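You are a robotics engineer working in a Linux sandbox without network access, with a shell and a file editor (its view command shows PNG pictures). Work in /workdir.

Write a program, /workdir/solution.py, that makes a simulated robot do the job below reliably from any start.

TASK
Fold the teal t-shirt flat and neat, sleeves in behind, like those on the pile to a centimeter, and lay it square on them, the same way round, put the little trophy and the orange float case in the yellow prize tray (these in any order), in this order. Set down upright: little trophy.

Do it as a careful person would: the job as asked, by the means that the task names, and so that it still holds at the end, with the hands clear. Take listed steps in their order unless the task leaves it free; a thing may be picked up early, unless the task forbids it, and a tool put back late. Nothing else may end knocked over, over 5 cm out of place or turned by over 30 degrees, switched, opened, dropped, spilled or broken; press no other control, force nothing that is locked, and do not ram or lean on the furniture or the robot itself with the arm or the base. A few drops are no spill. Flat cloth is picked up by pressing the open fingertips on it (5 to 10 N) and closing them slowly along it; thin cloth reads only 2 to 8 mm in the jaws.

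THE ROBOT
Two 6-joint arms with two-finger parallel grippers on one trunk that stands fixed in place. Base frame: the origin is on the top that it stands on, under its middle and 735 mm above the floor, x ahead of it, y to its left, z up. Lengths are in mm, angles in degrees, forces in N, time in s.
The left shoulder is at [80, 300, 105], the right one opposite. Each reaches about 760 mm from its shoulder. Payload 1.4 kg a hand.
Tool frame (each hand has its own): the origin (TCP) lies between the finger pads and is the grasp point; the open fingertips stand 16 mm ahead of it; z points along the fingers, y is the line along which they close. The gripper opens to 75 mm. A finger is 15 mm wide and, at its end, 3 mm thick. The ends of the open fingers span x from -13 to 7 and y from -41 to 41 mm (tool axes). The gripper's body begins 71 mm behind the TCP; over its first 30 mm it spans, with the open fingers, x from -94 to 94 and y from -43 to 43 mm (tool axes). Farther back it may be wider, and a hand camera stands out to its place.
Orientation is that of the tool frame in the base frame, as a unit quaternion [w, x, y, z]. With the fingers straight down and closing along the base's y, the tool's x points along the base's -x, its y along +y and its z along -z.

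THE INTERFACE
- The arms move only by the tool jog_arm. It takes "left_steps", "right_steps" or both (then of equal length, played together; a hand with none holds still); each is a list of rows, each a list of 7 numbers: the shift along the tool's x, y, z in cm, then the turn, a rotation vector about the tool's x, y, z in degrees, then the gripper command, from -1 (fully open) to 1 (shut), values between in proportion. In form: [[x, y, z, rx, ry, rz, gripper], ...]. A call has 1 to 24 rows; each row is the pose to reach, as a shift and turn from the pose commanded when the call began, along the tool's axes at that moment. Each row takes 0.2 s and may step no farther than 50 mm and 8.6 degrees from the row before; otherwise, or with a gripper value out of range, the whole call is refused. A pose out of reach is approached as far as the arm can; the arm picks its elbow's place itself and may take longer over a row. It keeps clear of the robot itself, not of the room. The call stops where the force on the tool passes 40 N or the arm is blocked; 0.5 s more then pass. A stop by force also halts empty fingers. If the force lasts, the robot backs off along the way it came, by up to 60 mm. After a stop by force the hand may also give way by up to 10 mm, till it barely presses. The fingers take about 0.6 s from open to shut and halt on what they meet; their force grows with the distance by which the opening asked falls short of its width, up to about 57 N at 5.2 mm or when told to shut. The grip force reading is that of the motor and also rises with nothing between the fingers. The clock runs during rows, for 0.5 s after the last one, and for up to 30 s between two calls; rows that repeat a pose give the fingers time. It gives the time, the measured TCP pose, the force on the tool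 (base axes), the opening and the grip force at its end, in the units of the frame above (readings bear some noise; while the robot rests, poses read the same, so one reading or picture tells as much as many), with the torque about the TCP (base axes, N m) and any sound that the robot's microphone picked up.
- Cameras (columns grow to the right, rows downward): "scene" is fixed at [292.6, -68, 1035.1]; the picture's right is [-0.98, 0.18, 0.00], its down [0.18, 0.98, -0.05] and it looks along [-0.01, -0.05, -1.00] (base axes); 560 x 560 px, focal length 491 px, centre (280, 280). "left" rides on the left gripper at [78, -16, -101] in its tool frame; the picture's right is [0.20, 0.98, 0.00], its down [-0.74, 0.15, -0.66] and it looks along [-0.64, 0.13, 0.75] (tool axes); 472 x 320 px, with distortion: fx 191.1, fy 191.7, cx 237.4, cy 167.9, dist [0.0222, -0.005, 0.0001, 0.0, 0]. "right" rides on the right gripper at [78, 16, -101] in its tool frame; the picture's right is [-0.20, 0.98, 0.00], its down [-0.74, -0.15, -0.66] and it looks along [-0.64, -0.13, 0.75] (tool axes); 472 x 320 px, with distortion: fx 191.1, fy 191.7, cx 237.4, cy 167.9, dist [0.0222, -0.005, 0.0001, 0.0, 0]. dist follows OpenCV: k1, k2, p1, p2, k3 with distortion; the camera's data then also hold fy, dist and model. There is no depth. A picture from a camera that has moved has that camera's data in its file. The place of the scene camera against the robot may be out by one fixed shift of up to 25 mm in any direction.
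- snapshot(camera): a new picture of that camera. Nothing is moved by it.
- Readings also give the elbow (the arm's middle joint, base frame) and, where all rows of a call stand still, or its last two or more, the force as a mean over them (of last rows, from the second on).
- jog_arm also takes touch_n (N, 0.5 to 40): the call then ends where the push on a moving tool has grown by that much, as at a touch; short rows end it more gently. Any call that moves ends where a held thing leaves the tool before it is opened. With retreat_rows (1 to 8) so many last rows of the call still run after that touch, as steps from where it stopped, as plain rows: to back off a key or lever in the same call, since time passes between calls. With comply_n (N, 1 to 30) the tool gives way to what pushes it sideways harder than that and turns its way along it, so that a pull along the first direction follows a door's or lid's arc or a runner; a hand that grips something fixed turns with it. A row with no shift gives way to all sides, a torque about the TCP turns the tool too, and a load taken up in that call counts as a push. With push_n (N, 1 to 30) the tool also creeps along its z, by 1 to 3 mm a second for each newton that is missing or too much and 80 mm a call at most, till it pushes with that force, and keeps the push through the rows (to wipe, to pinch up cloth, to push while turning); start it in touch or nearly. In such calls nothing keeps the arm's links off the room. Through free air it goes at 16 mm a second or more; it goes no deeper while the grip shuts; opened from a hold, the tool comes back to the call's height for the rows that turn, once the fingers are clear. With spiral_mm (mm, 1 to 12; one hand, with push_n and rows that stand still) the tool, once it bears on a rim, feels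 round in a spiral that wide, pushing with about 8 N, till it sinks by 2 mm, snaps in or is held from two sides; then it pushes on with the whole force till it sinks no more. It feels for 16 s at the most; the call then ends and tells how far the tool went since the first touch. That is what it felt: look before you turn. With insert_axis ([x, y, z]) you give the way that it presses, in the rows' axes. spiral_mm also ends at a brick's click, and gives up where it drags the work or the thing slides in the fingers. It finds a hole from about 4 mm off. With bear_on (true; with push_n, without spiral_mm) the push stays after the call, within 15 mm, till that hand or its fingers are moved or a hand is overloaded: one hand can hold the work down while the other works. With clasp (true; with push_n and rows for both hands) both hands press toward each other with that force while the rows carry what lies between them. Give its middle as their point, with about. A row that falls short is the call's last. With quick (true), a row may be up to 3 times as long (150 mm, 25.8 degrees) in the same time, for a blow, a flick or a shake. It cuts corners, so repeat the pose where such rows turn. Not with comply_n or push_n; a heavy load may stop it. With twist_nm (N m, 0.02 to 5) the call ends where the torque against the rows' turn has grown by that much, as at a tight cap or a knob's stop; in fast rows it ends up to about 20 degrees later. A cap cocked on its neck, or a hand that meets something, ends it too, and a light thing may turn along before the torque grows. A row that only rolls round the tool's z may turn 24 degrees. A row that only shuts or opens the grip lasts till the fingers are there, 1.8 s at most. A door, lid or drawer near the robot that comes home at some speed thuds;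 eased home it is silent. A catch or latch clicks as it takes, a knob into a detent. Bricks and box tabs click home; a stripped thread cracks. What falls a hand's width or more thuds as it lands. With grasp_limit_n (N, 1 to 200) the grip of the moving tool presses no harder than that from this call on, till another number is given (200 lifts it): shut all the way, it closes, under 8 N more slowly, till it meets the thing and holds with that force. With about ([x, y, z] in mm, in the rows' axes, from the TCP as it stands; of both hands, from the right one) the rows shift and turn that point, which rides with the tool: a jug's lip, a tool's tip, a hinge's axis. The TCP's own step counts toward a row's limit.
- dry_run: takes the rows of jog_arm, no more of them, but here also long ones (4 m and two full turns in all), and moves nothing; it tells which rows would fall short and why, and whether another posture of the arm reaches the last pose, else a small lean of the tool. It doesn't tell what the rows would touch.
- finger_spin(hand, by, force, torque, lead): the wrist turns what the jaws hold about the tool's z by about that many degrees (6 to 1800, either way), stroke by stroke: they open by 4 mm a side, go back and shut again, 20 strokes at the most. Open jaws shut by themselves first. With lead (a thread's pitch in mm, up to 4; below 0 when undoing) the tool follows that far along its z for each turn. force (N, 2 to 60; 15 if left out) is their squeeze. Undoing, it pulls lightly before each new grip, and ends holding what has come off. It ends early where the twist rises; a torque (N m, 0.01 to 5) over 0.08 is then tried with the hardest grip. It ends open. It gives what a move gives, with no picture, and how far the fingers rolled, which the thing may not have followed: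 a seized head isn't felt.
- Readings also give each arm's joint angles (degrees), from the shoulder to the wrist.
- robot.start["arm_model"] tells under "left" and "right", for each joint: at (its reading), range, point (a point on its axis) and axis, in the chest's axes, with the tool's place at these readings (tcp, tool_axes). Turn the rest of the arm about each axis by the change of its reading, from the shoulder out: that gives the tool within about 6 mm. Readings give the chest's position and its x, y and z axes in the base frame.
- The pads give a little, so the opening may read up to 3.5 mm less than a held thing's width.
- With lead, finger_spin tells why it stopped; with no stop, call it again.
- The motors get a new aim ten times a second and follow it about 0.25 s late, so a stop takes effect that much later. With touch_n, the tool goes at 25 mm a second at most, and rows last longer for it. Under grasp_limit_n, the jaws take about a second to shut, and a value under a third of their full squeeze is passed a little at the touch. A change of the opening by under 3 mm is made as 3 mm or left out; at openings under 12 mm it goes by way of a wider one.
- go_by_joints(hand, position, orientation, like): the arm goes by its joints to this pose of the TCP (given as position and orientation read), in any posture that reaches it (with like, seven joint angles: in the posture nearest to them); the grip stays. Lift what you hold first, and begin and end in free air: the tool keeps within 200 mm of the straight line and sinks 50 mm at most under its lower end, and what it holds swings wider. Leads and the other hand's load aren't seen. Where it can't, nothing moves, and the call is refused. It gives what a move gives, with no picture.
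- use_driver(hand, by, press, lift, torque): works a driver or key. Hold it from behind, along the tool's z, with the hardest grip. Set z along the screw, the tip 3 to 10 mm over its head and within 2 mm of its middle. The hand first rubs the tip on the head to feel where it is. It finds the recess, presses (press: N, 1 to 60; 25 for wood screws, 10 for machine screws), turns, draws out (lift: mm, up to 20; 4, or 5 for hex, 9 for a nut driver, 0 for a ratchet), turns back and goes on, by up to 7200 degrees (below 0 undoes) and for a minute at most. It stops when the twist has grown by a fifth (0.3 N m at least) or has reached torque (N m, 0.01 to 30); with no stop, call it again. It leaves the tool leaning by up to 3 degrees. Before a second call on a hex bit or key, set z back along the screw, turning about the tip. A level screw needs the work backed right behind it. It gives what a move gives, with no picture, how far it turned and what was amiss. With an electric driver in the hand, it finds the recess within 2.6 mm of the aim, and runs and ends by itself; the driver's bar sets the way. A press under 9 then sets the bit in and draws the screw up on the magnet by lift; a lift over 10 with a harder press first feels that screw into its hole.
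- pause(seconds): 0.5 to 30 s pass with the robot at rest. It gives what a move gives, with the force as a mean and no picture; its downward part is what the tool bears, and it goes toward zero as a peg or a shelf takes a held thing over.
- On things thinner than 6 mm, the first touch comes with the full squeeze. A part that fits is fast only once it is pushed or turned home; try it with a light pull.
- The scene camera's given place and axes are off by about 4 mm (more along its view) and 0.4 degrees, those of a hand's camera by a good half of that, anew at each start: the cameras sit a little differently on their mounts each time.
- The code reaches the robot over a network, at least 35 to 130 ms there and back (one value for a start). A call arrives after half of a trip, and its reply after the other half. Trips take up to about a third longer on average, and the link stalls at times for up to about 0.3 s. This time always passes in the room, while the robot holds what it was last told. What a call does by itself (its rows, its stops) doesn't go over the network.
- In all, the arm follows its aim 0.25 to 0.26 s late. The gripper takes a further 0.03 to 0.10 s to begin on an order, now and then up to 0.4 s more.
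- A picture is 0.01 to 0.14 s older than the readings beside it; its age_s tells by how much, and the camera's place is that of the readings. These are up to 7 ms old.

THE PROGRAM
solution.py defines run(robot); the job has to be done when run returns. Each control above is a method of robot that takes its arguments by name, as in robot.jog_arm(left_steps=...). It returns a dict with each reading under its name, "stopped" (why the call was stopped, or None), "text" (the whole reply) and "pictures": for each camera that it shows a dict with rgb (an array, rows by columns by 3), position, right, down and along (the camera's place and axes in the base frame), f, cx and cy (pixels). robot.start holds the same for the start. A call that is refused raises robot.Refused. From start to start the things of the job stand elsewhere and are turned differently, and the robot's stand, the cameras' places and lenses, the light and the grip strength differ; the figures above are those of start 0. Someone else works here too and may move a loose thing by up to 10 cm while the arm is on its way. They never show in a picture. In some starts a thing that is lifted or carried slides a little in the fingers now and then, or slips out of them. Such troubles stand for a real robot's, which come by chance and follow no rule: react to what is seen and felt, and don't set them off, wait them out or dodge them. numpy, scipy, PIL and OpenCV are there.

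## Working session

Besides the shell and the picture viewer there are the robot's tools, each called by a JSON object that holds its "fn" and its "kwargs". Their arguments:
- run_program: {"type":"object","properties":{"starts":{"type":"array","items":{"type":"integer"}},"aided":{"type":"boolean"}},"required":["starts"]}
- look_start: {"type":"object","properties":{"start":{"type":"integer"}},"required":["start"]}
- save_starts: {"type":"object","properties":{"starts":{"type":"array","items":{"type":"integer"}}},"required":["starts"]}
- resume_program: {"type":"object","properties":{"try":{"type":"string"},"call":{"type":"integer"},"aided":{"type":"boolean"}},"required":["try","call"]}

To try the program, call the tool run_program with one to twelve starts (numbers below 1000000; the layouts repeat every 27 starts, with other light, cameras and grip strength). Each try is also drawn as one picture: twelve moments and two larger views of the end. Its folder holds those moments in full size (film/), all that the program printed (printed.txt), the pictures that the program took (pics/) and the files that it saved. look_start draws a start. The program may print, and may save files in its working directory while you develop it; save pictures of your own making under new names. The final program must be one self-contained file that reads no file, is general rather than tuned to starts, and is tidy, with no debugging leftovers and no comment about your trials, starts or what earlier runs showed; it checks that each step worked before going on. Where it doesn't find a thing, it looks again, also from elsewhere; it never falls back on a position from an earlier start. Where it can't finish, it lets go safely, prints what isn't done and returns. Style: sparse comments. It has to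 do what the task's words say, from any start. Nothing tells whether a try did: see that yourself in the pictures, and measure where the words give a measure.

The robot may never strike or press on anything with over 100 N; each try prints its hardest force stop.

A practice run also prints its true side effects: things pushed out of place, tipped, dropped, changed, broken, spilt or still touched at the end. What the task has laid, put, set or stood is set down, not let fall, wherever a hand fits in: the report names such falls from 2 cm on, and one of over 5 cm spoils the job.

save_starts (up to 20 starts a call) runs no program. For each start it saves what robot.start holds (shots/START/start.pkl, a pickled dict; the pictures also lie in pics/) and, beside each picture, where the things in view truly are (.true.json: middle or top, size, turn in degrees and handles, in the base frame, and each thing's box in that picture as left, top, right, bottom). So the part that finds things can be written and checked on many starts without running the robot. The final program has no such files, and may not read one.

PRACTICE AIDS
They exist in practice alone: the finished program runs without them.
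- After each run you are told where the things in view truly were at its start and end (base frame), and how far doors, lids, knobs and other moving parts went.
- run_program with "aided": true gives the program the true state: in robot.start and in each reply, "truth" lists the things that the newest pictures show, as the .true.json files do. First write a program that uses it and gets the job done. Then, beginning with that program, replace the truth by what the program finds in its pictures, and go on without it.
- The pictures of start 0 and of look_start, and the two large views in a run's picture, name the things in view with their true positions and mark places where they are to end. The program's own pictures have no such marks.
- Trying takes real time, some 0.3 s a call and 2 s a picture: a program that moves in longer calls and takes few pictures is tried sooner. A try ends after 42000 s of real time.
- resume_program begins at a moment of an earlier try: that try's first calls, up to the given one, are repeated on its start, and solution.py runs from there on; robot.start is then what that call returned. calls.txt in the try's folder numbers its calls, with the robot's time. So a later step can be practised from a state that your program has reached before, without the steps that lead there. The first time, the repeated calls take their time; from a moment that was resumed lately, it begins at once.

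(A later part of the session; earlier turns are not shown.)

```bash
cd /workdir; cat dev/src/a_kin* dev/src/b_view*
```

```text
import copy
from collections import namedtuple
from contextlib import suppress

import cv2
import numpy as np
from scipy.ndimage import map_coordinates
from scipy.optimize import least_squares
from scipy.spatial.transform import Rotation
from scipy.stats import theilslopes

X, Y, Z = np.eye(3)
FINGERS_DOWN = np.diag([-1.0, 1.0, -1.0])
TIP = np.array([0.0, 0.0, 16.0])
# Hulls in the tool frame: a shut finger, the gripper's body and its camera.
FINGER = np.array([(x, y, z) for xs, ys, z in (((-9, 9), (-3, 6), 19), ((-34, 16), (-2, 26), -50)) for x in xs for y in ys], float)
HAND = [np.array([(x, y, z) for x in xs for y in ys for z in zs], float)
        for xs, ys, zs in (((-48, 48), (-58, 58), (-175, -50)), ((40, 102), (-36, 36), (-135, -75)))]


class Trouble(Exception):
    """A step that could not be done."""


class Slip(Trouble):
    """What a hand held has left it."""


def rot(axis, deg):
    x, y, z = axis
    K = np.array([[0, -z, y], [z, 0, -x], [-y, x, 0]])
    a = np.radians(deg)
    return np.eye(3) + np.sin(a) * K + (1 - np.cos(a)) * K @ K


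def turn(vector):
    angle = np.linalg.norm(vector)
    return rot(vector / angle, angle) if angle > 1e-9 else np.eye(3)


def turn_vector(R):
    return np.degrees(Rotation.from_matrix(R).as_rotvec())


def tool_axes(heading, tilt=0.0, roll=0.0):
    """Fingers down, rolled about the vertical, then leaning by `tilt` toward `heading`."""
    return rot(Z, heading) @ rot(Y, -tilt) @ rot(Z, roll) @ FINGERS_DOWN


def from_quat(q):
    return Rotation.from_quat([q[1], q[2], q[3], q[0]]).as_matrix()


def to_quat(R):
    x, y, z, w = Rotation.from_matrix(R).as_quat()
    return [float(w), float(x), float(y), float(z)]


def bearing(v):
    return float(np.degrees(np.arctan2(v[1], v[0])))


def wrapped(deg, period=360.0):
    return (deg + period / 2) % period - period / 2


def with_z(xy, z):
    xy = np.asarray(xy, float)[..., :2]
    return np.concatenate([xy, np.broadcast_to(z, xy.shape[:-1])[..., None]], -1)


def placed(pose, uv):
    """Points of a flat thing's own frame in the base frame; pose is (x, y, yaw)."""
    return np.asarray(uv, float) @ rot(Z, pose[2])[:2, :2].T + pose[:2]


def local(pose, xy):
    return (np.asarray(xy, float)[..., :2] - pose[:2]) @ rot(Z, pose[2])[:2, :2]


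class Arm:
    """One arm's kinematics, and how far its true hand and camera lie from their readings."""

    JOINTS = [0, 1, 3, 4, 5, 6]
    STIFFNESS = np.array([80, 80, 80, 20, 15, 15])
    MASSES = [1.47, 0.98, 0.47, 0.4, 0.7]
    # Spread of the errors: joint offsets, sag per N m, the arm's stand, the camera's mount.
    SPREAD = np.r_[1, 1, 1.2, 3, 3, 3, 0.01, 0.08, 0.1, 0.25, 0.25, 0.3, [2.5] * 3, [0.35] * 3, [2.0] * 3, [0.25] * 3]
    USUAL = np.r_[[0] * 7, 0.03, 0.03, 0.4, 0.5, [0] * 13]

    def __init__(self, start, name):
        model, chest = start['arm_model'][name], np.array(start['chest position'])
        self.name = name
        self.side = 1 if name == 'left' else -1
        self.at = np.array(model['at'])[self.JOINTS]
        self.range = np.array(model['range'])[self.JOINTS]
        self.points = np.array(model['point'])[self.JOINTS] + chest
        axes = np.array(model['axis'])[self.JOINTS]
        self.axes = axes / np.linalg.norm(axes, axis=1)[:, None]
        self.tcp = np.array(model['tcp']) + chest
        self.R = Rotation.from_matrix(np.array(model['tool_axes']).T).as_matrix()
        self.base = self.points[0, :2]
        self.errors = self.USUAL.copy()

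    def distance(self, point):
        return np.linalg.norm(point[:2] - self.base)

    def forward(self, q):
        R, t = np.eye(3), np.zeros(3)
        points, axes = [], []
        for p, a, d in zip(self.points, self.axes, q - self.at):
            points.append(R @ p + t)
            axes.append(R @ a)
            Q = rot(a, d)
            t = R @ (p - Q @ p) + t
            R = R @ Q
        return R @ self.tcp + t, R @ self.R, np.array(points), np.array(axes)

    def inverse(self, p, R, q=None, margin=0.0):
        """Joint angles for a TCP pose, and whether they reach it."""
        if q is None:
            heading = bearing(p[:2] - self.base)
            roll = wrapped(bearing(R[:2, 1]) - 90 - heading)
            q = np.array([heading * self.axes[0, 2], 45, 75, 50, 90, np.clip(roll * self.side, -110, 110)])
        for _ in range(50):
            pc, Rc, points, axes = self.forward(q)
            miss = np.r_[p - pc, 3.5 * turn_vector(R @ Rc.T)]
            if np.linalg.norm(miss) < 0.1:
                return q, True
            J = np.vstack([np.radians(np.cross(axes, pc - points).T), 3.5 * axes.T])
            step = J.T @ np.linalg.solve(J @ J.T + 0.02 * np.eye(6), miss)
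            step *= min(1, 20 / np.abs(step).max())
            moved = np.clip(q + step, self.range[:, 0] + margin, self.range[:, 1] - margin)
            if np.abs(moved - q).max() < 0.003:
                break
            q = moved
        return q, False

    def error_basis(self, q, point):
        """How each error shifts (mm) and turns (degrees) a point that rides on the tool."""
        tcp, R, points, axes = self.forward(q)
        centres = np.array([(points[1] + points[2]) / 2, (points[2] + points[3]) / 2, points[4], points[5],
                            tcp - R @ [35, 0, 95]])
        weights = np.outer(self.MASSES, [0, 0, -9.81e-3])
        torque = np.array([np.cross(centres[k:] - points[j], weights[k:]).sum(0) @ axes[j]
                           for j, k in enumerate([0, 0, 1, 2, 3, 4])])
        J = np.vstack([np.radians(np.cross(axes, point - points).T), axes.T])
        stand = np.eye(6)
        stand[:3, 3:] = np.radians(np.cross(np.eye(3), point - points[0]).T)
        return np.hstack([J, J * torque, stand, np.kron(np.eye(2), R)])

    def tool_error(self, q, tcp):
        return self.error_basis(q, tcp)[:, :18] @ self.errors[:18]

    def command_for(self, tip, R, q=None, margin=2.0, press=0.0):
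        """The pose to ask for, and its joint angles, so that the fingertips truly get to (tip, R) and press down there."""
        true = tip - R @ TIP
        q, _ = self.inverse(true, R, q)
        e = self.tool_error(q, true)
        p, Rc = true - e[:3], turn(-e[3:]) @ R
        q, reached = self.inverse(p, Rc, q, margin)
        if reached and press:
            _, _, points, axes = self.forward(q)
            q = q - np.degrees(press * np.cross(axes, tip - points)[:, 2] / 1000 / self.STIFFNESS)
            q = np.clip(q, self.range[:, 0] + 0.5, self.range[:, 1] - 0.5)
            p, Rc, _, _ = self.forward(q)
        return (p, Rc, q) if reached else None

    def reaches(self, tip, R, margin=4.0, bend=52.0):
        """A nearly straight elbow follows badly, so it has to keep some bend."""
        asked = self.command_for(np.asarray(tip, float), R, margin=margin)
        return asked is not None and asked[2][2] >= bend

    def cramped(self, tip, R):
        """Whether the hand or its camera would come too near the arm's own foot."""
        return self.distance(tip + R @ [100, -16 * self.side, -117]) < 74 or self.distance(tip - 120 * R[:, 2]) < 115


# Half of the open shirt's outline: (along from the neck, across from the middle).
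HALF = np.array([(0, 0), (-1.5, 21), (-6.5, 40), (-16.5, 53.7), (-5.3, 65), (25, 140.6), (54, 198.5),
                 (87.3, 252.3), (97.5, 260.2), (187.3, 204.3), (169.5, 166.8), (436, 166.5)])
OUTLINE = np.vstack([HALF, HALF[:0:-1] * [1, -1]])
PLATE_HOLES = np.array([(40, 210), (80, 210), (40, 250), (80, 250)], float)
CLOTH_Z = 2.0


class View:
    """A picture with its camera."""

    def __init__(self, pic):
        self.rgb = pic['rgb']
        self.pos = np.array(pic['position'], float)
        self.R = Rotation.from_matrix(np.array([pic['right'], pic['down'], pic['along']]).T).as_matrix()
        self.f = np.array([pic['f'], pic.get('fy', pic['f'])])
        self.c = np.array([pic['cx'], pic['cy']]) - 0.5
        self.k = pic['dist'][:2] if 'dist' in pic else (0.0, 0.0)
        f = self.rgb.astype(np.float32)
        self.light = f.max(-1)
        self.teal = (np.minimum(f[..., 1], 1.1 * f[..., 2]) - f[..., 0]) / (self.light + 12)
        self.free = np.ones(self.light.shape, np.float32)

    def moved(self, d):
        view = copy.copy(self)
        view.pos = self.pos + d[:3]
        view.R = turn(d[3:]) @ self.R
        return view

    def project(self, points):
        Q = (np.asarray(points, float) - self.pos) @ self.R
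        xy = Q[..., :2] / np.maximum(Q[..., 2:], 1e-3)
        r2 = np.minimum((xy ** 2).sum(-1, keepdims=True), 4)
        return self.c + self.f * xy * (1 + self.k[0] * r2 + self.k[1] * r2 ** 2)

    def rays(self, uv):
        xy = xd = (np.asarray(uv, float) - self.c) / self.f
        for _ in range(4):
            r2 = (xy ** 2).sum(-1, keepdims=True)
            xy = xd / (1 + self.k[0] * r2 + self.k[1] * r2 ** 2)
        return np.concatenate([xy, np.ones_like(xy[..., :1])], -1) @ self.R.T

    def ground(self, uv, z):
        d = self.rays(uv)
        return self.pos + d * ((z - self.pos[2]) / np.minimum(d[..., 2], -1e-3))[..., None]

    def sees(self, uv):
        h, w = self.light.shape
        inside = (uv[..., 0] > 2) & (uv[..., 0] < w - 3) & (uv[..., 1] > 2) & (uv[..., 1] < h - 3)
        return inside & (self.sample(self.free, uv) > 0.5)

    def hide(self, corners):
        cv2.fillConvexPoly(self.free, cv2.convexHull(np.round(self.project(corners)).astype(np.int32)), 0)

    def sample(self, img, uv):
        return map_coordinates(img, [uv[..., 1], uv[..., 0]], order=1, mode='nearest')

    def top_view(self, img, xs, ys, z, pose=np.zeros(3)):
        grid = np.stack(np.meshgrid(xs, ys, indexing='ij'), -1)
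        uv = self.project(with_z(placed(pose, grid), z)).astype(np.float32)
        return cv2.remap(img, uv[..., 0], uv[..., 1], cv2.INTER_LINEAR), self.sees(uv)


def edge_points(poly, step, skip=3.0):
    """Points along a polygon, and their outward normals."""
    following = np.roll(poly, -1, 0)
    way = np.sign(np.sum(poly[:, 0] * following[:, 1] - poly[:, 1] * following[:, 0]))
    points, normals = [], []
    for a, b in zip(poly, following):
        length = np.linalg.norm(b - a)
        if length > 2 * skip + 1:
            d = (b - a) / length
            for s in np.linspace(skip, length - skip, max(2, int(length / step))):
                points.append(a + s * d)
                normals.append(way * np.array([d[1], -d[0]]))
    return np.array(points), np.array(normals)


def outline_at(pose, poly, step):
    points, normals = edge_points(poly, step)
    return placed(pose, points), placed(np.r_[0, 0, pose[2]], normals)


def find_edges(view, points, normals, z, reach):
    """Pixels where cloth gives way to bare table, searched along the normals."""
    s = np.linspace(-reach, reach, int(4 * reach) + 1)
    uv = view.project(with_z(points[:, None] + s[:, None] * normals[:, None], np.reshape(z, (-1, 1))))
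    teal, light = view.sample(view.teal, uv), view.sample(view.light, uv)
    ok = view.sees(uv).all(1)
    found = np.zeros((len(points), 2))
    for i in np.flatnonzero(ok):
        t = teal[i]
        lo, hi = np.percentile(t, [10, 90])
        level = (hi + lo) / 2
        steps = np.flatnonzero((t[:-1] >= level) & (t[1:] < level))
        ok[i] = hi > 0.22 and hi - lo > 0.2 and len(steps) > 0
        if ok[i]:
            k = steps[np.argmin(np.abs(s[steps]))]
            ok[i] = np.median(light[i, k + 1:]) > 0.62 * np.median(light[i, :k + 1])
            found[i] = uv[i, k] + (uv[i, k + 1] - uv[i, k]) * (t[k] - level) / (t[k] - t[k + 1])
    return found, ok


def find_holes(view):
    """The bolt holes of the arms' base plates: their true places and their pixels."""
    ring = cv2.circle(np.zeros((15, 15), np.uint8), (7, 7), 7, 1, 1)
    xs, ys = np.arange(-10, 131.0), np.arange(-300, 301.0)
    top, free = view.top_view(view.rgb.mean(-1).astype(np.float32), xs, ys, 0)
    log_top = np.log(top + 10)
    spot = cv2.GaussianBlur(log_top, (0, 0), 1.5) - cv2.dilate(cv2.GaussianBlur(log_top, (0, 0), 1.0), ring)
    spot[cv2.erode(top, np.ones((13, 13))) == 0] = 0
    vote = cv2.dilate(np.where(spot > 0.08, np.minimum(spot, 0.2), -0.1 * free), np.ones((5, 5)))
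    holes = np.vstack([PLATE_HOLES, PLATE_HOLES * [1, -1]])
    cells = (holes - [xs[0], ys[0]]).astype(int)
    score = sum(vote[i - 36:i + 37, j - 36:j + 37] for i, j in cells) - 0.003 * np.hypot(*np.mgrid[-36:37, -36:37])
    true, seen = [], []
    for hole, (i, j) in zip(holes, cells + np.unravel_index(np.argmax(score), score.shape) - 36):
        if score.max() > 0.25 and vote[i, j] > 0.08:
            i, j = np.add([i - 3, j - 3], np.unravel_index(np.argmax(spot[i - 3:i + 4, j - 3:j + 4]), (7, 7)))
            patch = log_top[i - 5:i + 6, j - 5:j + 6]
            w = np.maximum(patch - (np.median(patch) + patch.max()) / 2, 0)
            true.append(hole)
            seen.append(view.project(np.array([w.sum(1) @ xs[i - 5:i + 6], w.sum(0) @ ys[j - 5:j + 6], 0]) / w.sum()))
    return np.reshape(true, (-1, 2)), np.reshape(seen, (-1, 2))


def match_outline(views, poly, z, yaws, xs, ys):
    """The pose, to a few millimetres, at which a teal outline fits the pictures best."""
    res = xs[1] - xs[0]
    vote = np.zeros((len(xs), len(ys)), np.float32)
    for view in views:
        teal, seen = view.top_view(view.teal, xs, ys, z)
        light, _ = view.top_view(view.light, xs, ys, z)
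        vote += np.where(teal > 0.25, 1.0, np.where(light > 70, -1.0, 0.0)) * seen
    half = int(np.linalg.norm(poly, axis=1).max() / res) + 5
    vote = np.pad(vote, half)
    best = -np.inf, None
    for yaw in yaws:
        corners = placed(np.array([0, 0, yaw]), poly) / res + half
        mask = cv2.fillPoly(np.zeros((2 * half + 1,) * 2, np.uint8), [np.round(corners[:, ::-1]).astype(np.int32)], 1)
        rim = cv2.dilate(mask, np.ones((7, 7))) - mask
        score = cv2.matchTemplate(vote, mask.astype(np.float32) - rim, cv2.TM_CCORR) / mask.sum()
        i, j = np.unravel_index(np.argmax(score), score.shape)
        if score[i, j] > best[0]:
            best = score[i, j], np.array([xs[i], ys[j], yaw])
    return best


def calibrate_scene(view):
    """The scene camera's error and the open shirt's pose, from the plates' holes and the shirt's outline."""
    holes, hole_px = find_holes(view)
    score, pose = match_outline([view], OUTLINE, CLOTH_Z, range(-40, 41, 2), np.arange(0, 800, 4.0), np.arange(-520, 480, 4.0))
    if score < 0.5:
        raise Trouble('the open t-shirt was not found')
    x = np.r_[np.zeros(6), pose]
    for reach in (14, 7, 6):
        found, ok = find_edges(view.moved(x[:6]), *outline_at(x[6:], OUTLINE, 8), CLOTH_Z, reach)

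        def misfit(x):
            moved = view.moved(x[:6])
            points, normals = outline_at(x[6:], OUTLINE, 8)
            edge = ((moved.ground(found[ok], CLOTH_Z)[:, :2] - points[ok]) * normals[ok]).sum(1)
            return np.r_[edge / 1.5, (moved.ground(hole_px, 0)[:, :2] - holes).ravel() / 0.5, x[:3] / 14, x[3:6] / 0.35]

        x = least_squares(misfit, x, loss='soft_l1').x
    return x[:6], x[6:]


def edge_misfit(view, found, points, normals, z):
    """Pixels between found edge points and the edge as it should appear."""
    a = view.project(with_z(points, z))
    along = view.project(with_z(points + normals[:, ::-1] * [1, -1], z)) - a
    along /= np.linalg.norm(along, axis=1)[:, None] + 1e-9
    return (found - a)[:, 0] * along[:, 1] - (found - a)[:, 1] * along[:, 0]


def calibrate_arm(arm, shots, shirt):
    """Fits the arm's errors to its camera's pictures (view, joint angles) of the open shirt."""
    points, normals = outline_at(shirt, OUTLINE, 7)
    # Each picture may also be off by itself, as the joints stick and slip.
    own = np.r_[[0.8] * 3, [0.15] * 3]
    spread = np.r_[arm.SPREAD, np.tile(own, len(shots))]
    bases = [np.hstack([arm.error_basis(q, view.pos), np.kron(np.eye(len(shots))[i], np.eye(6))])
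             for i, (view, q) in enumerate(shots)]
    usual = np.r_[arm.USUAL, np.zeros(6 * len(shots))]
    x = usual.copy()
    for reach in (32, 32, 24, 16, 10, 6, 5):
        edges = [find_edges(view.moved(A @ x), points, normals, CLOTH_Z, reach) for (view, _), A in zip(shots, bases)]
        for _ in range(4):
            H, g, fitting = np.diag(spread ** -2.0), (usual - x) / spread ** 2, 0
            for (view, _), A, (found, ok) in zip(shots, bases, edges):
                miss = np.array([edge_misfit(view.moved(A @ x + d), found[ok], points[ok], normals[ok], CLOTH_Z)
                                 for d in np.vstack([np.zeros(6), 0.01 * np.eye(6)])])
                J = (miss[1:] - miss[0]).T / 0.01 @ A
                weight = 1.5 / (1 + (miss[0] * 6 / reach) ** 2)
                H += J.T @ (weight[:, None] * J)
                g -= J.T @ (weight * miss[0])
                fitting += np.sum(np.abs(miss[0]) < 1)
            x += np.linalg.solve(H, g)
    arm.errors = x[:len(arm.SPREAD)]
    return fitting


def edge_offsets(views, points, normals, z, reach):
    """How far the cloth's edge lies outside each point; NaN where it isn't seen.

    A thick edge has two heights: its outline is the lower one from outside and the upper one from above the cloth."""
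    total, weight = np.zeros((2, len(points)))
    for view in views:
        slant = ((view.pos[:2] - points) * normals).sum(1) / view.pos[2]
        height = np.where(slant > 0, np.min(z), np.max(z))
        found, ok = find_edges(view, points, normals, height, reach)
        trust = ok / (1 + (view.pos[2] / view.f[0]) ** 2 + (slant * (3 + 0.3 * np.ptp(z))) ** 2)
        total += trust * np.where(ok, ((view.ground(found, height)[:, :2] - points) * normals).sum(1), 0)
        weight += trust
    return total / np.where(weight > 0, weight, np.nan)


def fit_pose(views, pose, points, normals, z, reaches=(20, 12, 6, 5)):
    """The pose at which edge points of a thing's own frame fit the pictures, and which of them do."""
    pose = np.array(pose, float)
    J = np.c_[normals, np.radians(points[:, 0] * normals[:, 1] - points[:, 1] * normals[:, 0])]
    for reach in reaches:
        at, out = placed(pose, points), placed(np.r_[0, 0, pose[2]], normals)
        off = edge_offsets(views, at, out, z, reach)
        seen = np.isfinite(off)
        d = least_squares(lambda d: np.r_[J[seen] @ d - off[seen], 0.02 * d], np.zeros(3), loss='soft_l1').x
        pose = np.r_[placed(pose, d[:2]), pose[2] + d[2]]
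    return pose, np.abs(np.nan_to_num(off, nan=99) - J @ d) < 2.5


def side_line(views, pose, us, v, z, reach=24):
    """The v of a lengthwise edge at each u, near the given v."""
    points = placed(pose, np.c_[us, np.full(len(us), v)])
    normals = np.tile(placed(np.r_[0, 0, pose[2]], [0, np.sign(v)]), (len(us), 1))
    return v + np.sign(v) * edge_offsets(views, points, normals, z, reach)


def end_line(views, pose, u, vs, way, z, reach=24):
    """The u of a crosswise edge at each v, near the given u; `way` is the side of the bare table."""
    points = placed(pose, np.c_[np.full(len(vs), u), vs])
    normals = np.tile(placed(np.r_[0, 0, pose[2]], [way, 0]), (len(vs), 1))
    return u + way * edge_offsets(views, points, normals, z, reach)
```

```bash
cd /workdir; cat dev/src/c_bot*
```

```text
class Aim(namedtuple('Aim', 'tip R gap press')):
    """Where the fingertips are to be, the tool's axes, the opening and the downward push."""

    def but(self, **changes):
        return self._replace(**changes)

    def shifted(self, by, **changes):
        return self._replace(tip=self.tip + by, **changes)

    def toward(self, other, share):
        tip, gap, press = (a + (b - a) * share for a, b in zip((self.tip, self.gap, self.press), (other.tip, other.gap, other.press)))
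        return Aim(tip, turn(turn_vector(other.R @ self.R.T) * share) @ self.R, gap, press)

    def rows_to(self, other, step, angle):
        return max(1, int(np.ceil(max(np.linalg.norm(other.tip - self.tip) / step, np.linalg.norm(turn_vector(other.R @ self.R.T)) / angle))))


def tilted(arm, tip, R, deg):
    outward = with_z(tip[:2] - arm.base, 0)
    return rot(np.cross(outward / np.linalg.norm(outward), Z), deg) @ R


def within_reach(arm, tip, R, margin=3.0):
    """The axes R, leaning outward as little as it takes to reach `tip`."""
    if arm.reaches(tip, R, margin):
        return R
    for high in range(6, 67, 6):
        if arm.reaches(tip, tilted(arm, tip, R, high), margin):
            low = high - 6
            for _ in range(4):
                middle = (low + high) / 2
                low, high = (low, middle) if arm.reaches(tip, tilted(arm, tip, R, middle), margin) else (middle, high)
            return tilted(arm, tip, R, high)
    raise Trouble(f'the {arm.name} hand cannot reach {np.round(tip)}')


def upright(arm, tip, closing=None, roll=0.0, tilt=0.0):
    """The most upright axes that reach `tip`; `closing` is the bearing along which the fingers close."""
    heading = bearing(tip[:2] - arm.base)
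    if closing is not None:
        roll = wrapped(closing - 90 - heading, 180)
    return within_reach(arm, tip, tool_axes(heading, tilt, roll), 4.0)


def leaning(arm, tip, closing, least=0):
    """Axes that close level along a bearing and lean outward no more than it takes to reach `tip`."""
    heading = bearing(tip[:2] - arm.base)
    heading += wrapped(closing - 90 - heading, 180)
    for tilt in range(least, 55, 2):
        if arm.reaches(tip, tool_axes(heading, tilt)):
            return tool_axes(heading, tilt)
    return upright(arm, tip)


def step_row(arm, asked, aim):
    (p0, R0, _), (p, R, _) = arm.asked, asked
    return [*(R0.T @ (p - p0) / 10).tolist(), *turn_vector(R0.T @ R).tolist(), float(np.clip(1 - aim.gap / 37.5, -1, 1))]


class Bot:
    """The robot, moved by where its fingertips truly are to go."""

    def __init__(self, robot):
        self.robot = robot
        self.read = robot.start
        self.left, self.right = Arm(robot.start, 'left'), Arm(robot.start, 'right')
        self.arms = self.left, self.right
        self.scene_error = np.zeros(6)
        for arm in self.arms:
            self.adopt(arm, 75.0)

    def joints(self, arm):
        return np.array(self.read[arm.name + '_joint angles'])[Arm.JOINTS]

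    def opening(self, arm):
        return self.read[arm.name + '_finger_gap']

    def reading(self, arm):
        return np.array(self.read[arm.name + '_position']), from_quat(self.read[arm.name + '_orientation'])

    def where(self, arm):
        p, R = self.reading(arm)
        e = arm.tool_error(self.joints(arm), p)
        R = turn(e[3:]) @ R
        return p + e[:3] + R @ TIP, R

    def adopt(self, arm, gap):
        arm.asked = (*self.reading(arm), self.joints(arm))
        arm.aim, arm.trim = Aim(*self.where(arm), gap, 0.0), np.zeros(3)

    def travel(self, arm, tip, R):
        """A move through free air; it also sets the commanded pose anew."""
        tip = np.asarray(tip, float)
        R = within_reach(arm, tip, R)
        asked = arm.command_for(tip, R)
        like = np.zeros(7)
        like[Arm.JOINTS] = asked[2]
        try:
            self.read = self.robot.go_by_joints(hand=arm.name, position=asked[0].tolist(), orientation=to_quat(asked[1]), like=like.tolist())
        except self.robot.Refused:
            arm.trim = np.zeros(3)
            return self.move({arm: [Aim(tip, R, arm.aim.gap, 0.0)]})
        arm.asked, arm.aim, arm.trim = asked, Aim(tip, R, arm.aim.gap, 0.0), np.zeros(3)
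        self.check([arm])

    def plan(self, arm, asked, last, aim, count, pace):
        """Rows from one aim to the next; None where they would be too long."""
        rows = []
        for k in range(1, count + 1):
            row = last.toward(aim, k / count)
            tip, before = row.tip + arm.trim, asked
            asked = arm.command_for(tip, within_reach(arm, tip, row.R), asked[2], 1.0, row.press)
            if asked is None:
                raise Trouble(f'the {arm.name} hand cannot reach {np.round(tip)}')
            if np.linalg.norm(asked[0] - before[0]) > 49 * pace or np.linalg.norm(turn_vector(asked[1] @ before[1].T)) > 8.3 * pace:
                return None
            rows.append((asked, row))
        return rows

    def move(self, ways, step=40.0, **options):
        """Takes one arm or both through their lists of aims, in step."""
        plans = {arm: [(arm.asked, arm.aim)] for arm in ways}
        pace = 3 if options.get('quick') else 1
        for aims in zip(*ways.values()):
            least = max(plans[arm][-1][1].rows_to(aim, step * pace, 7.5 * pace) for arm, aim in zip(ways, aims))
            for count in range(least, least + 12):
                legs = [self.plan(arm, *plans[arm][-1], aim, count, pace) for arm, aim in zip(ways, aims)]
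                if all(legs):
                    break
            else:
                raise Trouble('no smooth way was found for a move')
            for arm, leg in zip(ways, legs):
                plans[arm] += leg
        count = min(len(plan) for plan in plans.values())
        for part in np.array_split(np.arange(1, count), -(-(count - 1) // 24)):
            for arm, plan in plans.items():
                options[arm.name + '_steps'] = [step_row(arm, *plan[k]) for k in part]
            self.read = self.robot.jog_arm(**options)
            for arm, plan in plans.items():
                arm.asked, arm.aim = plan[part[-1]]
            self.check(plans)

    def can_follow(self, arm, aims):
        """Asks the robot, without moving it, whether the arm could go through these aims."""
        asked, rows = arm.asked, []
        for aim in aims[::-1][::len(aims) // 24 + 1][::-1]:
            asked = arm.command_for(aim.tip + arm.trim, aim.R, asked[2], 1.0)
            if asked is None:
                return False
            rows.append(step_row(arm, asked, aim))
        return 'short' not in self.robot.dry_run(**{arm.name + '_steps': rows})['text']

    def check(self, arms):
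        if self.read['stopped'] or 'out of reach' in self.read['text']:
            for arm in arms:
                self.adopt(arm, arm.aim.gap)
            why = self.read['stopped'] or 'out of reach'
            raise (Slip if 'left the tool' in why else Trouble)('a move was cut short: ' + why)

    def trim(self, arms):
        """Takes up the sideways lag of the joints for the coming moves, and tells how large it was."""
        worst = 0.0
        for arm in arms:
            miss = with_z(self.where(arm)[0] - arm.aim.tip, 0)
            arm.trim = arm.trim - 0.8 * miss
            worst = max(worst, np.linalg.norm(miss))
        return worst

    def park(self, *arms):
        for arm in arms:
            self.travel(arm, [185, 485 * arm.side, 205], tool_axes(55 * arm.side, 30))

    def snapshot(self, camera):
        return View(self.robot.snapshot(camera=camera)['pictures'][camera])

    def hide_fingers(self, view, arm, tcp, R):
        for side in (1, -1):
            view.hide((FINGER + [0, self.opening(arm) / 2, 0]) * [1, side, 1] @ R.T + tcp)

    def scene(self):
        view = self.snapshot('scene').moved(self.scene_error)
        for arm in self.arms:
            tcp, R, joints, _ = arm.forward(self.joints(arm))
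            for point in np.vstack([np.linspace(joints[k], joints[k + 1], 12) for k in (1, 2, 3, 4)]):
                radius = 48 * view.f[0] / (view.pos[2] - point[2])
                cv2.circle(view.free, np.round(view.project(point)).astype(int).tolist(), int(radius), 0, -1)
            tip, R = self.where(arm)
            for part in HAND:
                view.hide((part - TIP) @ R.T + tip)
            self.hide_fingers(view, arm, tip - R @ TIP, R)
        return view

    def raw_look(self, arm):
        view = self.snapshot(arm.name)
        view.free[235:] = 0
        self.hide_fingers(view, arm, *self.reading(arm))
        return view

    def look(self, arm):
        view = self.raw_look(arm)
        return view.moved(arm.error_basis(self.joints(arm), view.pos) @ arm.errors)


def calibration_shots(bot, arm, shirt):
    shots = []
    for u, v, z, tilt, roll in [(170, 190, 95, 0, 0), (150, 150, 75, 0, -50), (130, 60, 70, 0, 0), (110, 0, 60, 0, 60),
                                (130, -40, 60, 10, -50), (200, 80, 120, 15, 0), (270, 20, 50, 20, -30),
                                (260, 110, 50, 0, 40), (330, 130, 70, 30, 0), (230, 170, 95, 5, -20)]:
        tip = with_z(placed(shirt, [u, v * arm.side]), z)
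        R = upright(arm, tip, roll=roll * arm.side, tilt=tilt)
        if R[2, 2] < -0.75:
            bot.travel(arm, tip, R)
            shots.append((bot.raw_look(arm), bot.joints(arm)))
    bot.park(arm)
    return shots


def calibrate(bot):
    """Learns the errors of the cameras and arms from the open shirt, and gives its pose."""
    bot.park(*bot.arms)
    for _ in range(3):
        bot.scene_error = np.zeros(6)
        bot.scene_error, shirt = calibrate_scene(bot.scene())
        shots = [calibration_shots(bot, arm, shirt) for arm in bot.arms]
        again, fitting = fit_pose([bot.scene()], shirt, *edge_points(OUTLINE, 6), CLOTH_Z)
        log('cal again', again - shirt, fitting.mean())  #D
        if FAKE: again, fitting = shirt, np.ones(1)  #D
        if fitting.mean() > 0.5 and np.abs(again - shirt).max() < 3:
            if min(calibrate_arm(arm, own, shirt) for arm, own in zip(bot.arms, shots)) >= 120:
                return shirt
    raise Trouble("the hands' cameras saw too little of the open t-shirt")
```

```bash
cd /workdir; cat dev/src/d_find.py
```

```text
TRAY, TROPHY, CASE = 'yellow prize tray', 'little trophy', 'orange float case'
SIZES = {TRAY: (100, 130, 28), TROPHY: (34, 34, 52), CASE: (50, 34, 22)}
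LEAST_FIT = {TRAY: 0.45, TROPHY: 0.15, CASE: 0.45}
TRAY_FLOOR = 4.0


def unit(deg):
    return rot(Z, deg)[:2, 0]


def block(length, width, low, high):
    return np.array([(a * length / 2, b * width / 2, z) for a in (1, -1) for b in (1, -1) for z in (low, high)], float)


def cone(*rings):
    return np.array([[*(r * unit(deg)), z] for r, z in rings for deg in range(0, 360, 30)])


# Convex parts, each with its colour; later ones hide earlier ones.
SHAPES = {TRAY: [('yellow', np.vstack([block(100, 118, 2, 28), block(88, 130, 2, 28)]))],
          TROPHY: [('black', block(34, 34, 0, 10)), ('gold', cone((7, 11), (3, 27))), ('gold', cone((7, 27), (12, 36), (14.5, 52)))],
          CASE: [('orange', block(50, 34, 0, 22)), ('white', block(42, 26, 22, 22))]}
# In the tray the trophy mirrors the yellow, all but the top of its base.
IN_TRAY = {TROPHY: [('grey', block(30, 30, 12, 12))] + [('any', part) for _, part in SHAPES[TROPHY][1:]], CASE: SHAPES[CASE]}


def ramp(x, low, high):
    return np.clip((x - low) / (high - low), 0, 1)


def colour_votes(view, near):
    """For each colour, how much each pixel speaks for it (up to 1) or against it (down to -1)."""
    around = view.project(with_z([near[:2] + r * unit(deg) for r in (30, 50, 80, 110) for deg in range(0, 360, 10)], 0))
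    seen = view.sees(around)
    shade = view.light / np.percentile(view.sample(view.light, around[seen]) if seen.sum() > 9 else view.light, 60)
    r, g, b = np.moveaxis(view.rgb / (view.light[..., None] + 10), -1, 0)
    warm, red, dark = ramp(r - b, 0.28, 0.5), ramp(r - g, 0.14, 0.28), ramp(shade, 0.75, 0.45)
    bright = ramp(shade, 1.0, 1.15)
    votes = dict(yellow=2 * warm * ramp(r - g, 0.32, 0.22) - 1 + np.maximum(dark, red) * (1 - warm * ramp(r - g, 0.32, 0.22)),
                 orange=2 * red * ramp(shade, 0.45, 0.7) * ramp(r - g, 0.65, 0.5) - 1,
                 white=(1 - np.maximum(red, warm)) * (0.3 + 0.7 * bright - 1.3 * dark) - 0.5 * np.maximum(red, warm),
                 black=2 * dark * (1 - warm * ramp(view.light, 25, 60)) - 1,
                 gold=1.5 * np.maximum(warm, ramp(shade, 1.15, 1.35)) - 1 + 0.7 * dark * (1 - warm),
                 grey=2 * ramp(r - b, 0.48, 0.32) - 1, any=0.0)
    return {colour: (vote * view.free).astype(np.float32) for colour, vote in votes.items()}


def fit_score(looks, parts, pose, floor, halo=0.0):
    """How well the pictures agree with the parts at a pose; with `halo`, like colours all round count against it."""
    total = weight = 0.0
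    for view, votes in looks:
        corners = [view.project(np.c_[placed(pose, part[:, :2]), part[:, 2] + floor]) for _, part in parts]
        low = np.clip(np.vstack(corners).min(0) - 6, 0, view.light.shape[::-1]).astype(int)
        high = np.clip(np.vstack(corners).max(0) + 7, 0, view.light.shape[::-1]).astype(int)
        if np.any(high - low < 4):
            continue
        window = np.s_[low[1]:high[1], low[0]:high[0]]
        labels = np.zeros((high - low)[::-1], np.uint8)
        for k, uv in enumerate(corners):
            cv2.fillConvexPoly(labels, cv2.convexHull(np.round((uv - low) * 16).astype(np.int32)), k + 1, shift=4)
        scale = (np.linalg.norm(view.pos - with_z(pose, 0)) / view.f[0]) if halo else view.pos[2] / view.f[0]
        total += scale * sum(votes[colour][window][labels == k + 1].sum() for k, (colour, _) in enumerate(parts))
        if halo:
            rim = (cv2.dilate(labels, np.ones((9, 9))) > 0) & (cv2.dilate(labels, np.ones((3, 3))) == 0)
            total -= scale * halo * np.maximum(votes[parts[0][0]][window][rim], 0).sum()
            telling = np.isin(labels, [k + 1 for k, (colour, _) in enumerate(parts) if colour != 'any'])
            weight += scale * max(view.free[window][telling].sum(), 0.4 * telling.sum())
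    return total / max(weight, 1) if halo else total


def climb(score, pose, steps):
    best = score(pose)
    for step in steps:
        for _ in range(12):
            tried = [pose + step * way for way in np.vstack([np.eye(3), -np.eye(3)]) * [1, 1, 2]]
            values = [score(other) for other in tried]
            if max(values) <= best:
                break
            best, pose = max(values), tried[np.argmax(values)]
    return best, pose


def locate(views, name, near, span, floor=0.0, parts=None):
    """The pose of a thing within `span` of a place, and how well it fits, up to 1."""
    parts = parts or SHAPES[name]
    looks = [(view, colour_votes(view, near)) for view in views]
    xs, ys = (at + np.arange(-span - 60, span + 61, 2.0) for at in near[:2])
    colour, size = parts[0][0], min(SIZES[name][:2])
    tops = [view.top_view(votes[colour], xs, ys, floor + parts[0][1][:, 2].mean()) for view, votes in looks]
    hits = sum(np.maximum(top, 0) * seen for top, seen in tops)
    spots = (cv2.GaussianBlur(hits, (0, 0), size / 6) - cv2.GaussianBlur(hits, (0, 0), size / 2.5))[30:-30, 30:-30]
    peaks = np.argwhere((spots == cv2.dilate(spots, np.ones((13, 13)))) & (spots > 0.25 * spots.max()))
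    found = [(-1.0, np.array(near, float))]

    def score(pose):
        return fit_score(looks, parts, pose, floor)

    steps = size / 3 * np.arange(-1.5, 2)
    for i, j in sorted(peaks + 30, key=lambda peak: -spots[tuple(peak - 30)])[:6]:
        starts = [np.array([xs[i] + dx, ys[j] + dy, yaw]) for dx in steps for dy in steps for yaw in range(0, 180, 30)]
        rough = max((climb(score, pose, [size / 8]) for pose in sorted(starts, key=score)[-6:]), key=lambda fit: fit[0])
        pose = climb(score, rough[1], [2, 1, 0.5])[1]
        # Any dark patch looks like the trophy's base, so its cup has to show as well.
        if name != TROPHY or fit_score(looks, parts[-1:], pose, floor, halo=0.01) > 0.15:
            found.append((fit_score(looks, parts, pose, floor, halo=1.0), pose))
    fit, pose = max(found, key=lambda fit: fit[0])
    return pose, fit


def search(bot, name, scene, tray=None):
    """Finds a thing outside the tray in the scene picture, or else with the right hand's camera from several places."""
    view = scene
    for tip in ([330, -330, 170], [300, -150, 170], [280, -450, 170], [400, -420, 130], None):
        for arm in bot.arms:
            view.hide(block(140, 190, 0, 110) + [60, 270 * arm.side, 0])
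        if tray is not None:
            view.hide(np.c_[placed(tray, block(90, 120, 0, 0)[:, :2]), [TRAY_FLOOR, 28] * 4])
        pose, fit = locate([view], name, np.array([400, -330, 0.0]), 300)
        log('search', name, pose, round(fit, 2), 'true', truth_of(name))  #D
        if FAKE: pose, fit = truth_of(name), 1  #D
        if fit > LEAST_FIT[name] or tip is None:
            break
        bot.travel(bot.right, tip, tool_axes(bearing(tip[:2] - bot.right.base), 15))
        view = bot.look(bot.right)
    if view is not scene:
        bot.park(bot.right)
    return pose if fit > LEAST_FIT[name] else None


def in_tray(views, tray):
    """The poses of the things that stand in the tray; the first picture is a close one."""
    found = {}
    places = placed(tray, [(u, v) for u in range(-30, 31, 6) for v in range(-48, 49, 6)])
    for name, count, least in ((CASE, 2, 0.35), (TROPHY, 1, 0.15)):
        looks = [(view, colour_votes(view, tray)) for view in views[:count]]

        def score(pose):
            inside = np.all(np.abs(local(tray, pose)) < np.array(SIZES[TRAY][:2]) / 2 - 14)
            return fit_score(looks, IN_TRAY[name], pose, TRAY_FLOOR, halo=0.3) if inside else -1.0

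        poses = [np.r_[xy, yaw] for xy in places for yaw in range(0, 180 if name == CASE else 90, 22)
                 if clearance(xy[None], [(pose, SIZES[other]) for other, pose in found.items()]) > 9]
        fit, pose = max((climb(score, pose, [3, 2, 1]) for pose in sorted(poses, key=score)[-8:]), key=lambda fit: fit[0])
        log('in tray', name, local(tray, pose), round(fit, 2), 'true', local(tray, truth_of(name)))  #D
        if fit > least:
            found[name] = pose
            for _, part in SHAPES[name]:
                views[0].hide(np.c_[placed(pose, part[:, :2]), part[:, 2] + TRAY_FLOOR])
    return found


def look_into_tray(bot, tray):
    arm = bot.right
    heading = bearing(tray[:2] - arm.base)
    tip = with_z(arm.base + max(arm.distance(tray) + 10, 200) * unit(heading), 100)
    bot.travel(arm, tip, tool_axes(heading))
    bot.move({arm: [arm.aim.but(gap=72)] * 2})
    view = bot.look(arm)
    keep(view, 'r_into')  #D
    bot.park(arm)
    seen, fit = locate([view], TRAY, tray, 40)
    log('into', seen, round(fit, 2))  #D
    if FAKE: fit = 1  #D
    return in_tray([view, bot.scene()], seen if fit > LEAST_FIT[TRAY] else tray) if fit > 0.25 else None


def survey(bot, tray_filled=False):
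    """The poses of the tray and its two things, and the names of those that stand in it."""
    for _ in range(3):
        scene = bot.scene()
        keep(scene, 'S_survey')  #D
        tray = search(bot, TRAY, scene)
        inside = look_into_tray(bot, tray) if tray_filled and tray is not None else {}
        if inside is not None:
            break
    else:
        raise Trouble('the inside of the tray was not seen')
    found = {name: inside[name] if name in inside else search(bot, name, scene, tray) for name in (TROPHY, CASE)}
    return {name: pose for name, pose in {TRAY: tray, **found}.items() if pose is not None}, set(inside)


def clearance(points, boxes):
    """The least gap between the points and the upright boxes (pose, size); below zero where they overlap."""
    gaps = [np.inf]
    for pose, size in boxes:
        beyond = np.abs(local(pose, points)) - np.array(size[:2]) / 2
        if np.shape(points)[-1] == 3:
            beyond = np.c_[beyond, points[:, 2] - size[2]]
        gaps.append((np.linalg.norm(np.maximum(beyond, 0), axis=-1) + np.minimum(beyond.max(-1), 0)).min())
    return min(gaps)


# The outline of a t-shirt of the pile, with its collar toward -u.
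PACKET = np.array([(-99.5, 0), (-101, 20), (-105, 35), (-110, 50), (-99, 62), (-90, 89), (-78, 92.5), (90, 91), (108, 76), (112.5, 20)])
PACKET = np.vstack([PACKET, PACKET[:0:-1] * [1, -1]])
PILE_SIZE = np.array([224.0, 186.0, 42.0])


# Where the fingertips go over a folded t-shirt, and which way the camera looks: for its edges, and for its print.
EDGE_LOOKS, PRINT_LOOKS = ((30, -45, 90), (-70, 0, 0), (30, 45, -90)), ((38, 10, -75), (38, 2, 75))


def packet_views(bot, pose, top, looks=EDGE_LOOKS, gap=72):
    """Pictures from above a folded t-shirt whose top is that high."""
    arm, views = bot.left, []
    for u, v, heading in looks:
        tip = with_z(placed(pose, [u, v]), max(top + 80, 115))
        outward = bearing(tip[:2] - arm.base)
        bot.travel(arm, tip, tool_axes(outward, 0, np.clip(wrapped(pose[2] + heading - outward), -100, 100)))
        if abs(arm.aim.gap - gap) > 3:
            bot.move({arm: [arm.aim.but(gap=gap)] * 2})
        views.append(bot.look(arm))
        keep(views[-1], 'l_packet')  #D
    bot.park(arm)
    return views


def spot_packet(views, guess, z, span, turned):
    grid = np.arange(-span, span + 1, 4.0)
    return match_outline(views, PACKET, z, guess[2] + np.arange(-turned, turned + 1, 3), guess[0] + grid, guess[1] + grid)


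def fit_pile(bot, pile):
    """The pose of the pile's top t-shirt from close by; None if it isn't near there."""
    for _ in range(3):
        views = packet_views(bot, pile, PILE_SIZE[2])
        if FAKE: return true_pile()  #D
        rough = spot_packet(views, pile, 27, 112, 30)[1]
        seen, fitting = fit_pose(views, rough, *edge_points(PACKET, 5), (8, 27), (24, 14, 10))
        log('pile', seen, fitting.mean(), 'true', true_pile())  #D
        moved, pile = np.linalg.norm(seen[:2] - pile[:2]), seen
        if fitting.mean() > 0.45 and moved < 30:
            return pile
    return None


def find_pile(bot, shirt):
    views = []
    for tip in ([230, 350, 175], [330, 440, 150], [350, 290, 150], [200, 440, 175]):
        bot.travel(bot.left, tip, tool_axes(bearing(tip[:2] - bot.left.base), 10))
        views.append(bot.look(bot.left))
        keep(views[-1], 'l_first')  #D
        for part in (OUTLINE[:, 0] < 190, np.abs(OUTLINE[:, 1]) < 170):
            views[-1].hide(with_z(placed(shirt, OUTLINE[part]), CLOTH_Z))
        score, pile = spot_packet(views, np.array([400, 400, 0]), 27, 300, 36)
        log('pile?', pile, score / len(views))  #D
        if FAKE: return true_pile()  #D
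        pile = fit_pile(bot, pile) if len(views) > 1 and score > 0.8 else None
        if pile is not None:
            return pile
    raise Trouble('the pile of t-shirts was not found')


def slope(at, edge):
    seen = np.isfinite(edge)
    return theilslopes(edge[seen], at[seen])[0]


def measure_packet(views, pose, z):
    """The pose of the box round a folded t-shirt, and its length and width; NaN for a length that isn't seen."""
    us, vs = np.arange(-75, 96, 5.0), np.arange(-70, 71, 4.0)
    for reach in (24, 18):
        left, right = (side_line(views, pose, us, v, z, reach) for v in (95, -95))
        fold, collar = end_line(views, pose, 112, vs, 1, z, reach), end_line(views, pose, -104, vs, -1, z, reach)
        if min(np.isfinite(edge).sum() for edge in (left, right, collar)) < 8:
            raise Trouble('the edges of the folded t-shirt were not seen')
        low = np.array([np.nanpercentile(collar, 3), np.nanpercentile(right, 15)])
        size = np.array([np.nanpercentile(fold, 85) if np.isfinite(fold).sum() > 7 else np.nan, np.nanpercentile(left, 85)]) - low
        pose = np.r_[placed(pose, low + np.where(np.isnan(size), PILE_SIZE[:2], size) / 2),
                     pose[2] + np.degrees(slope(us, left) + slope(us, right)) / 2]
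    return pose, size


def find_print(views, near, z):
    """The middle of the yellow print, in space, and the bearing across it; None if it isn't wholly seen."""
    xs, ys = (at + np.arange(-110, 111, 1.5) for at in near[:2])
    H, g, slants = np.diag([0, 0, 0.1]), 0.1 * z * Z, []
    for view in views:
        warm, seen = view.top_view((view.rgb[..., 0] - view.rgb[..., 2].astype(np.float32)) / (view.light + 10), xs, ys, z)
        teal, _ = view.top_view(view.teal, xs, ys, z)
        count, labels, stats, _ = cv2.connectedComponentsWithStats((warm > 0.15).astype(np.uint8))
        blobs = [labels == k for k in range(1, count) if 600 < stats[k, cv2.CC_STAT_AREA] < 1900]
        for blob in sorted(blobs, key=lambda blob: -warm[blob].sum()):
            inner, outer = (cv2.dilate(blob.astype(np.uint8), np.ones((k, k))) > 0 for k in (5, 9))
            if seen[inner].all() and warm[blob].mean() > 0.3 and np.mean(teal[outer & ~inner] > 0.15) > 0.7:
                i, j = np.nonzero(blob)
                (a, b), (_, c) = np.cov(xs[i], ys[j])
                slants.append(near[2] + wrapped(np.degrees(np.arctan2(2 * b, a - c)) / 2 - 90 - near[2], 180))
                ray = np.array([xs[i].mean(), ys[j].mean(), z]) - view.pos
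                across = np.eye(3) - np.outer(ray, ray) / (ray @ ray)
                H, g = H + across, g + across @ view.pos
                log('blob', blob.sum(), round(warm[blob].mean(), 2), round(np.mean(teal[outer & ~inner] > 0.15), 2))  #D
                break
    log('print', np.array(slants), np.linalg.solve(H, g) if slants else None)  #D
    return np.r_[np.linalg.solve(H, g)[:2], np.mean(slants)] if slants else None
```

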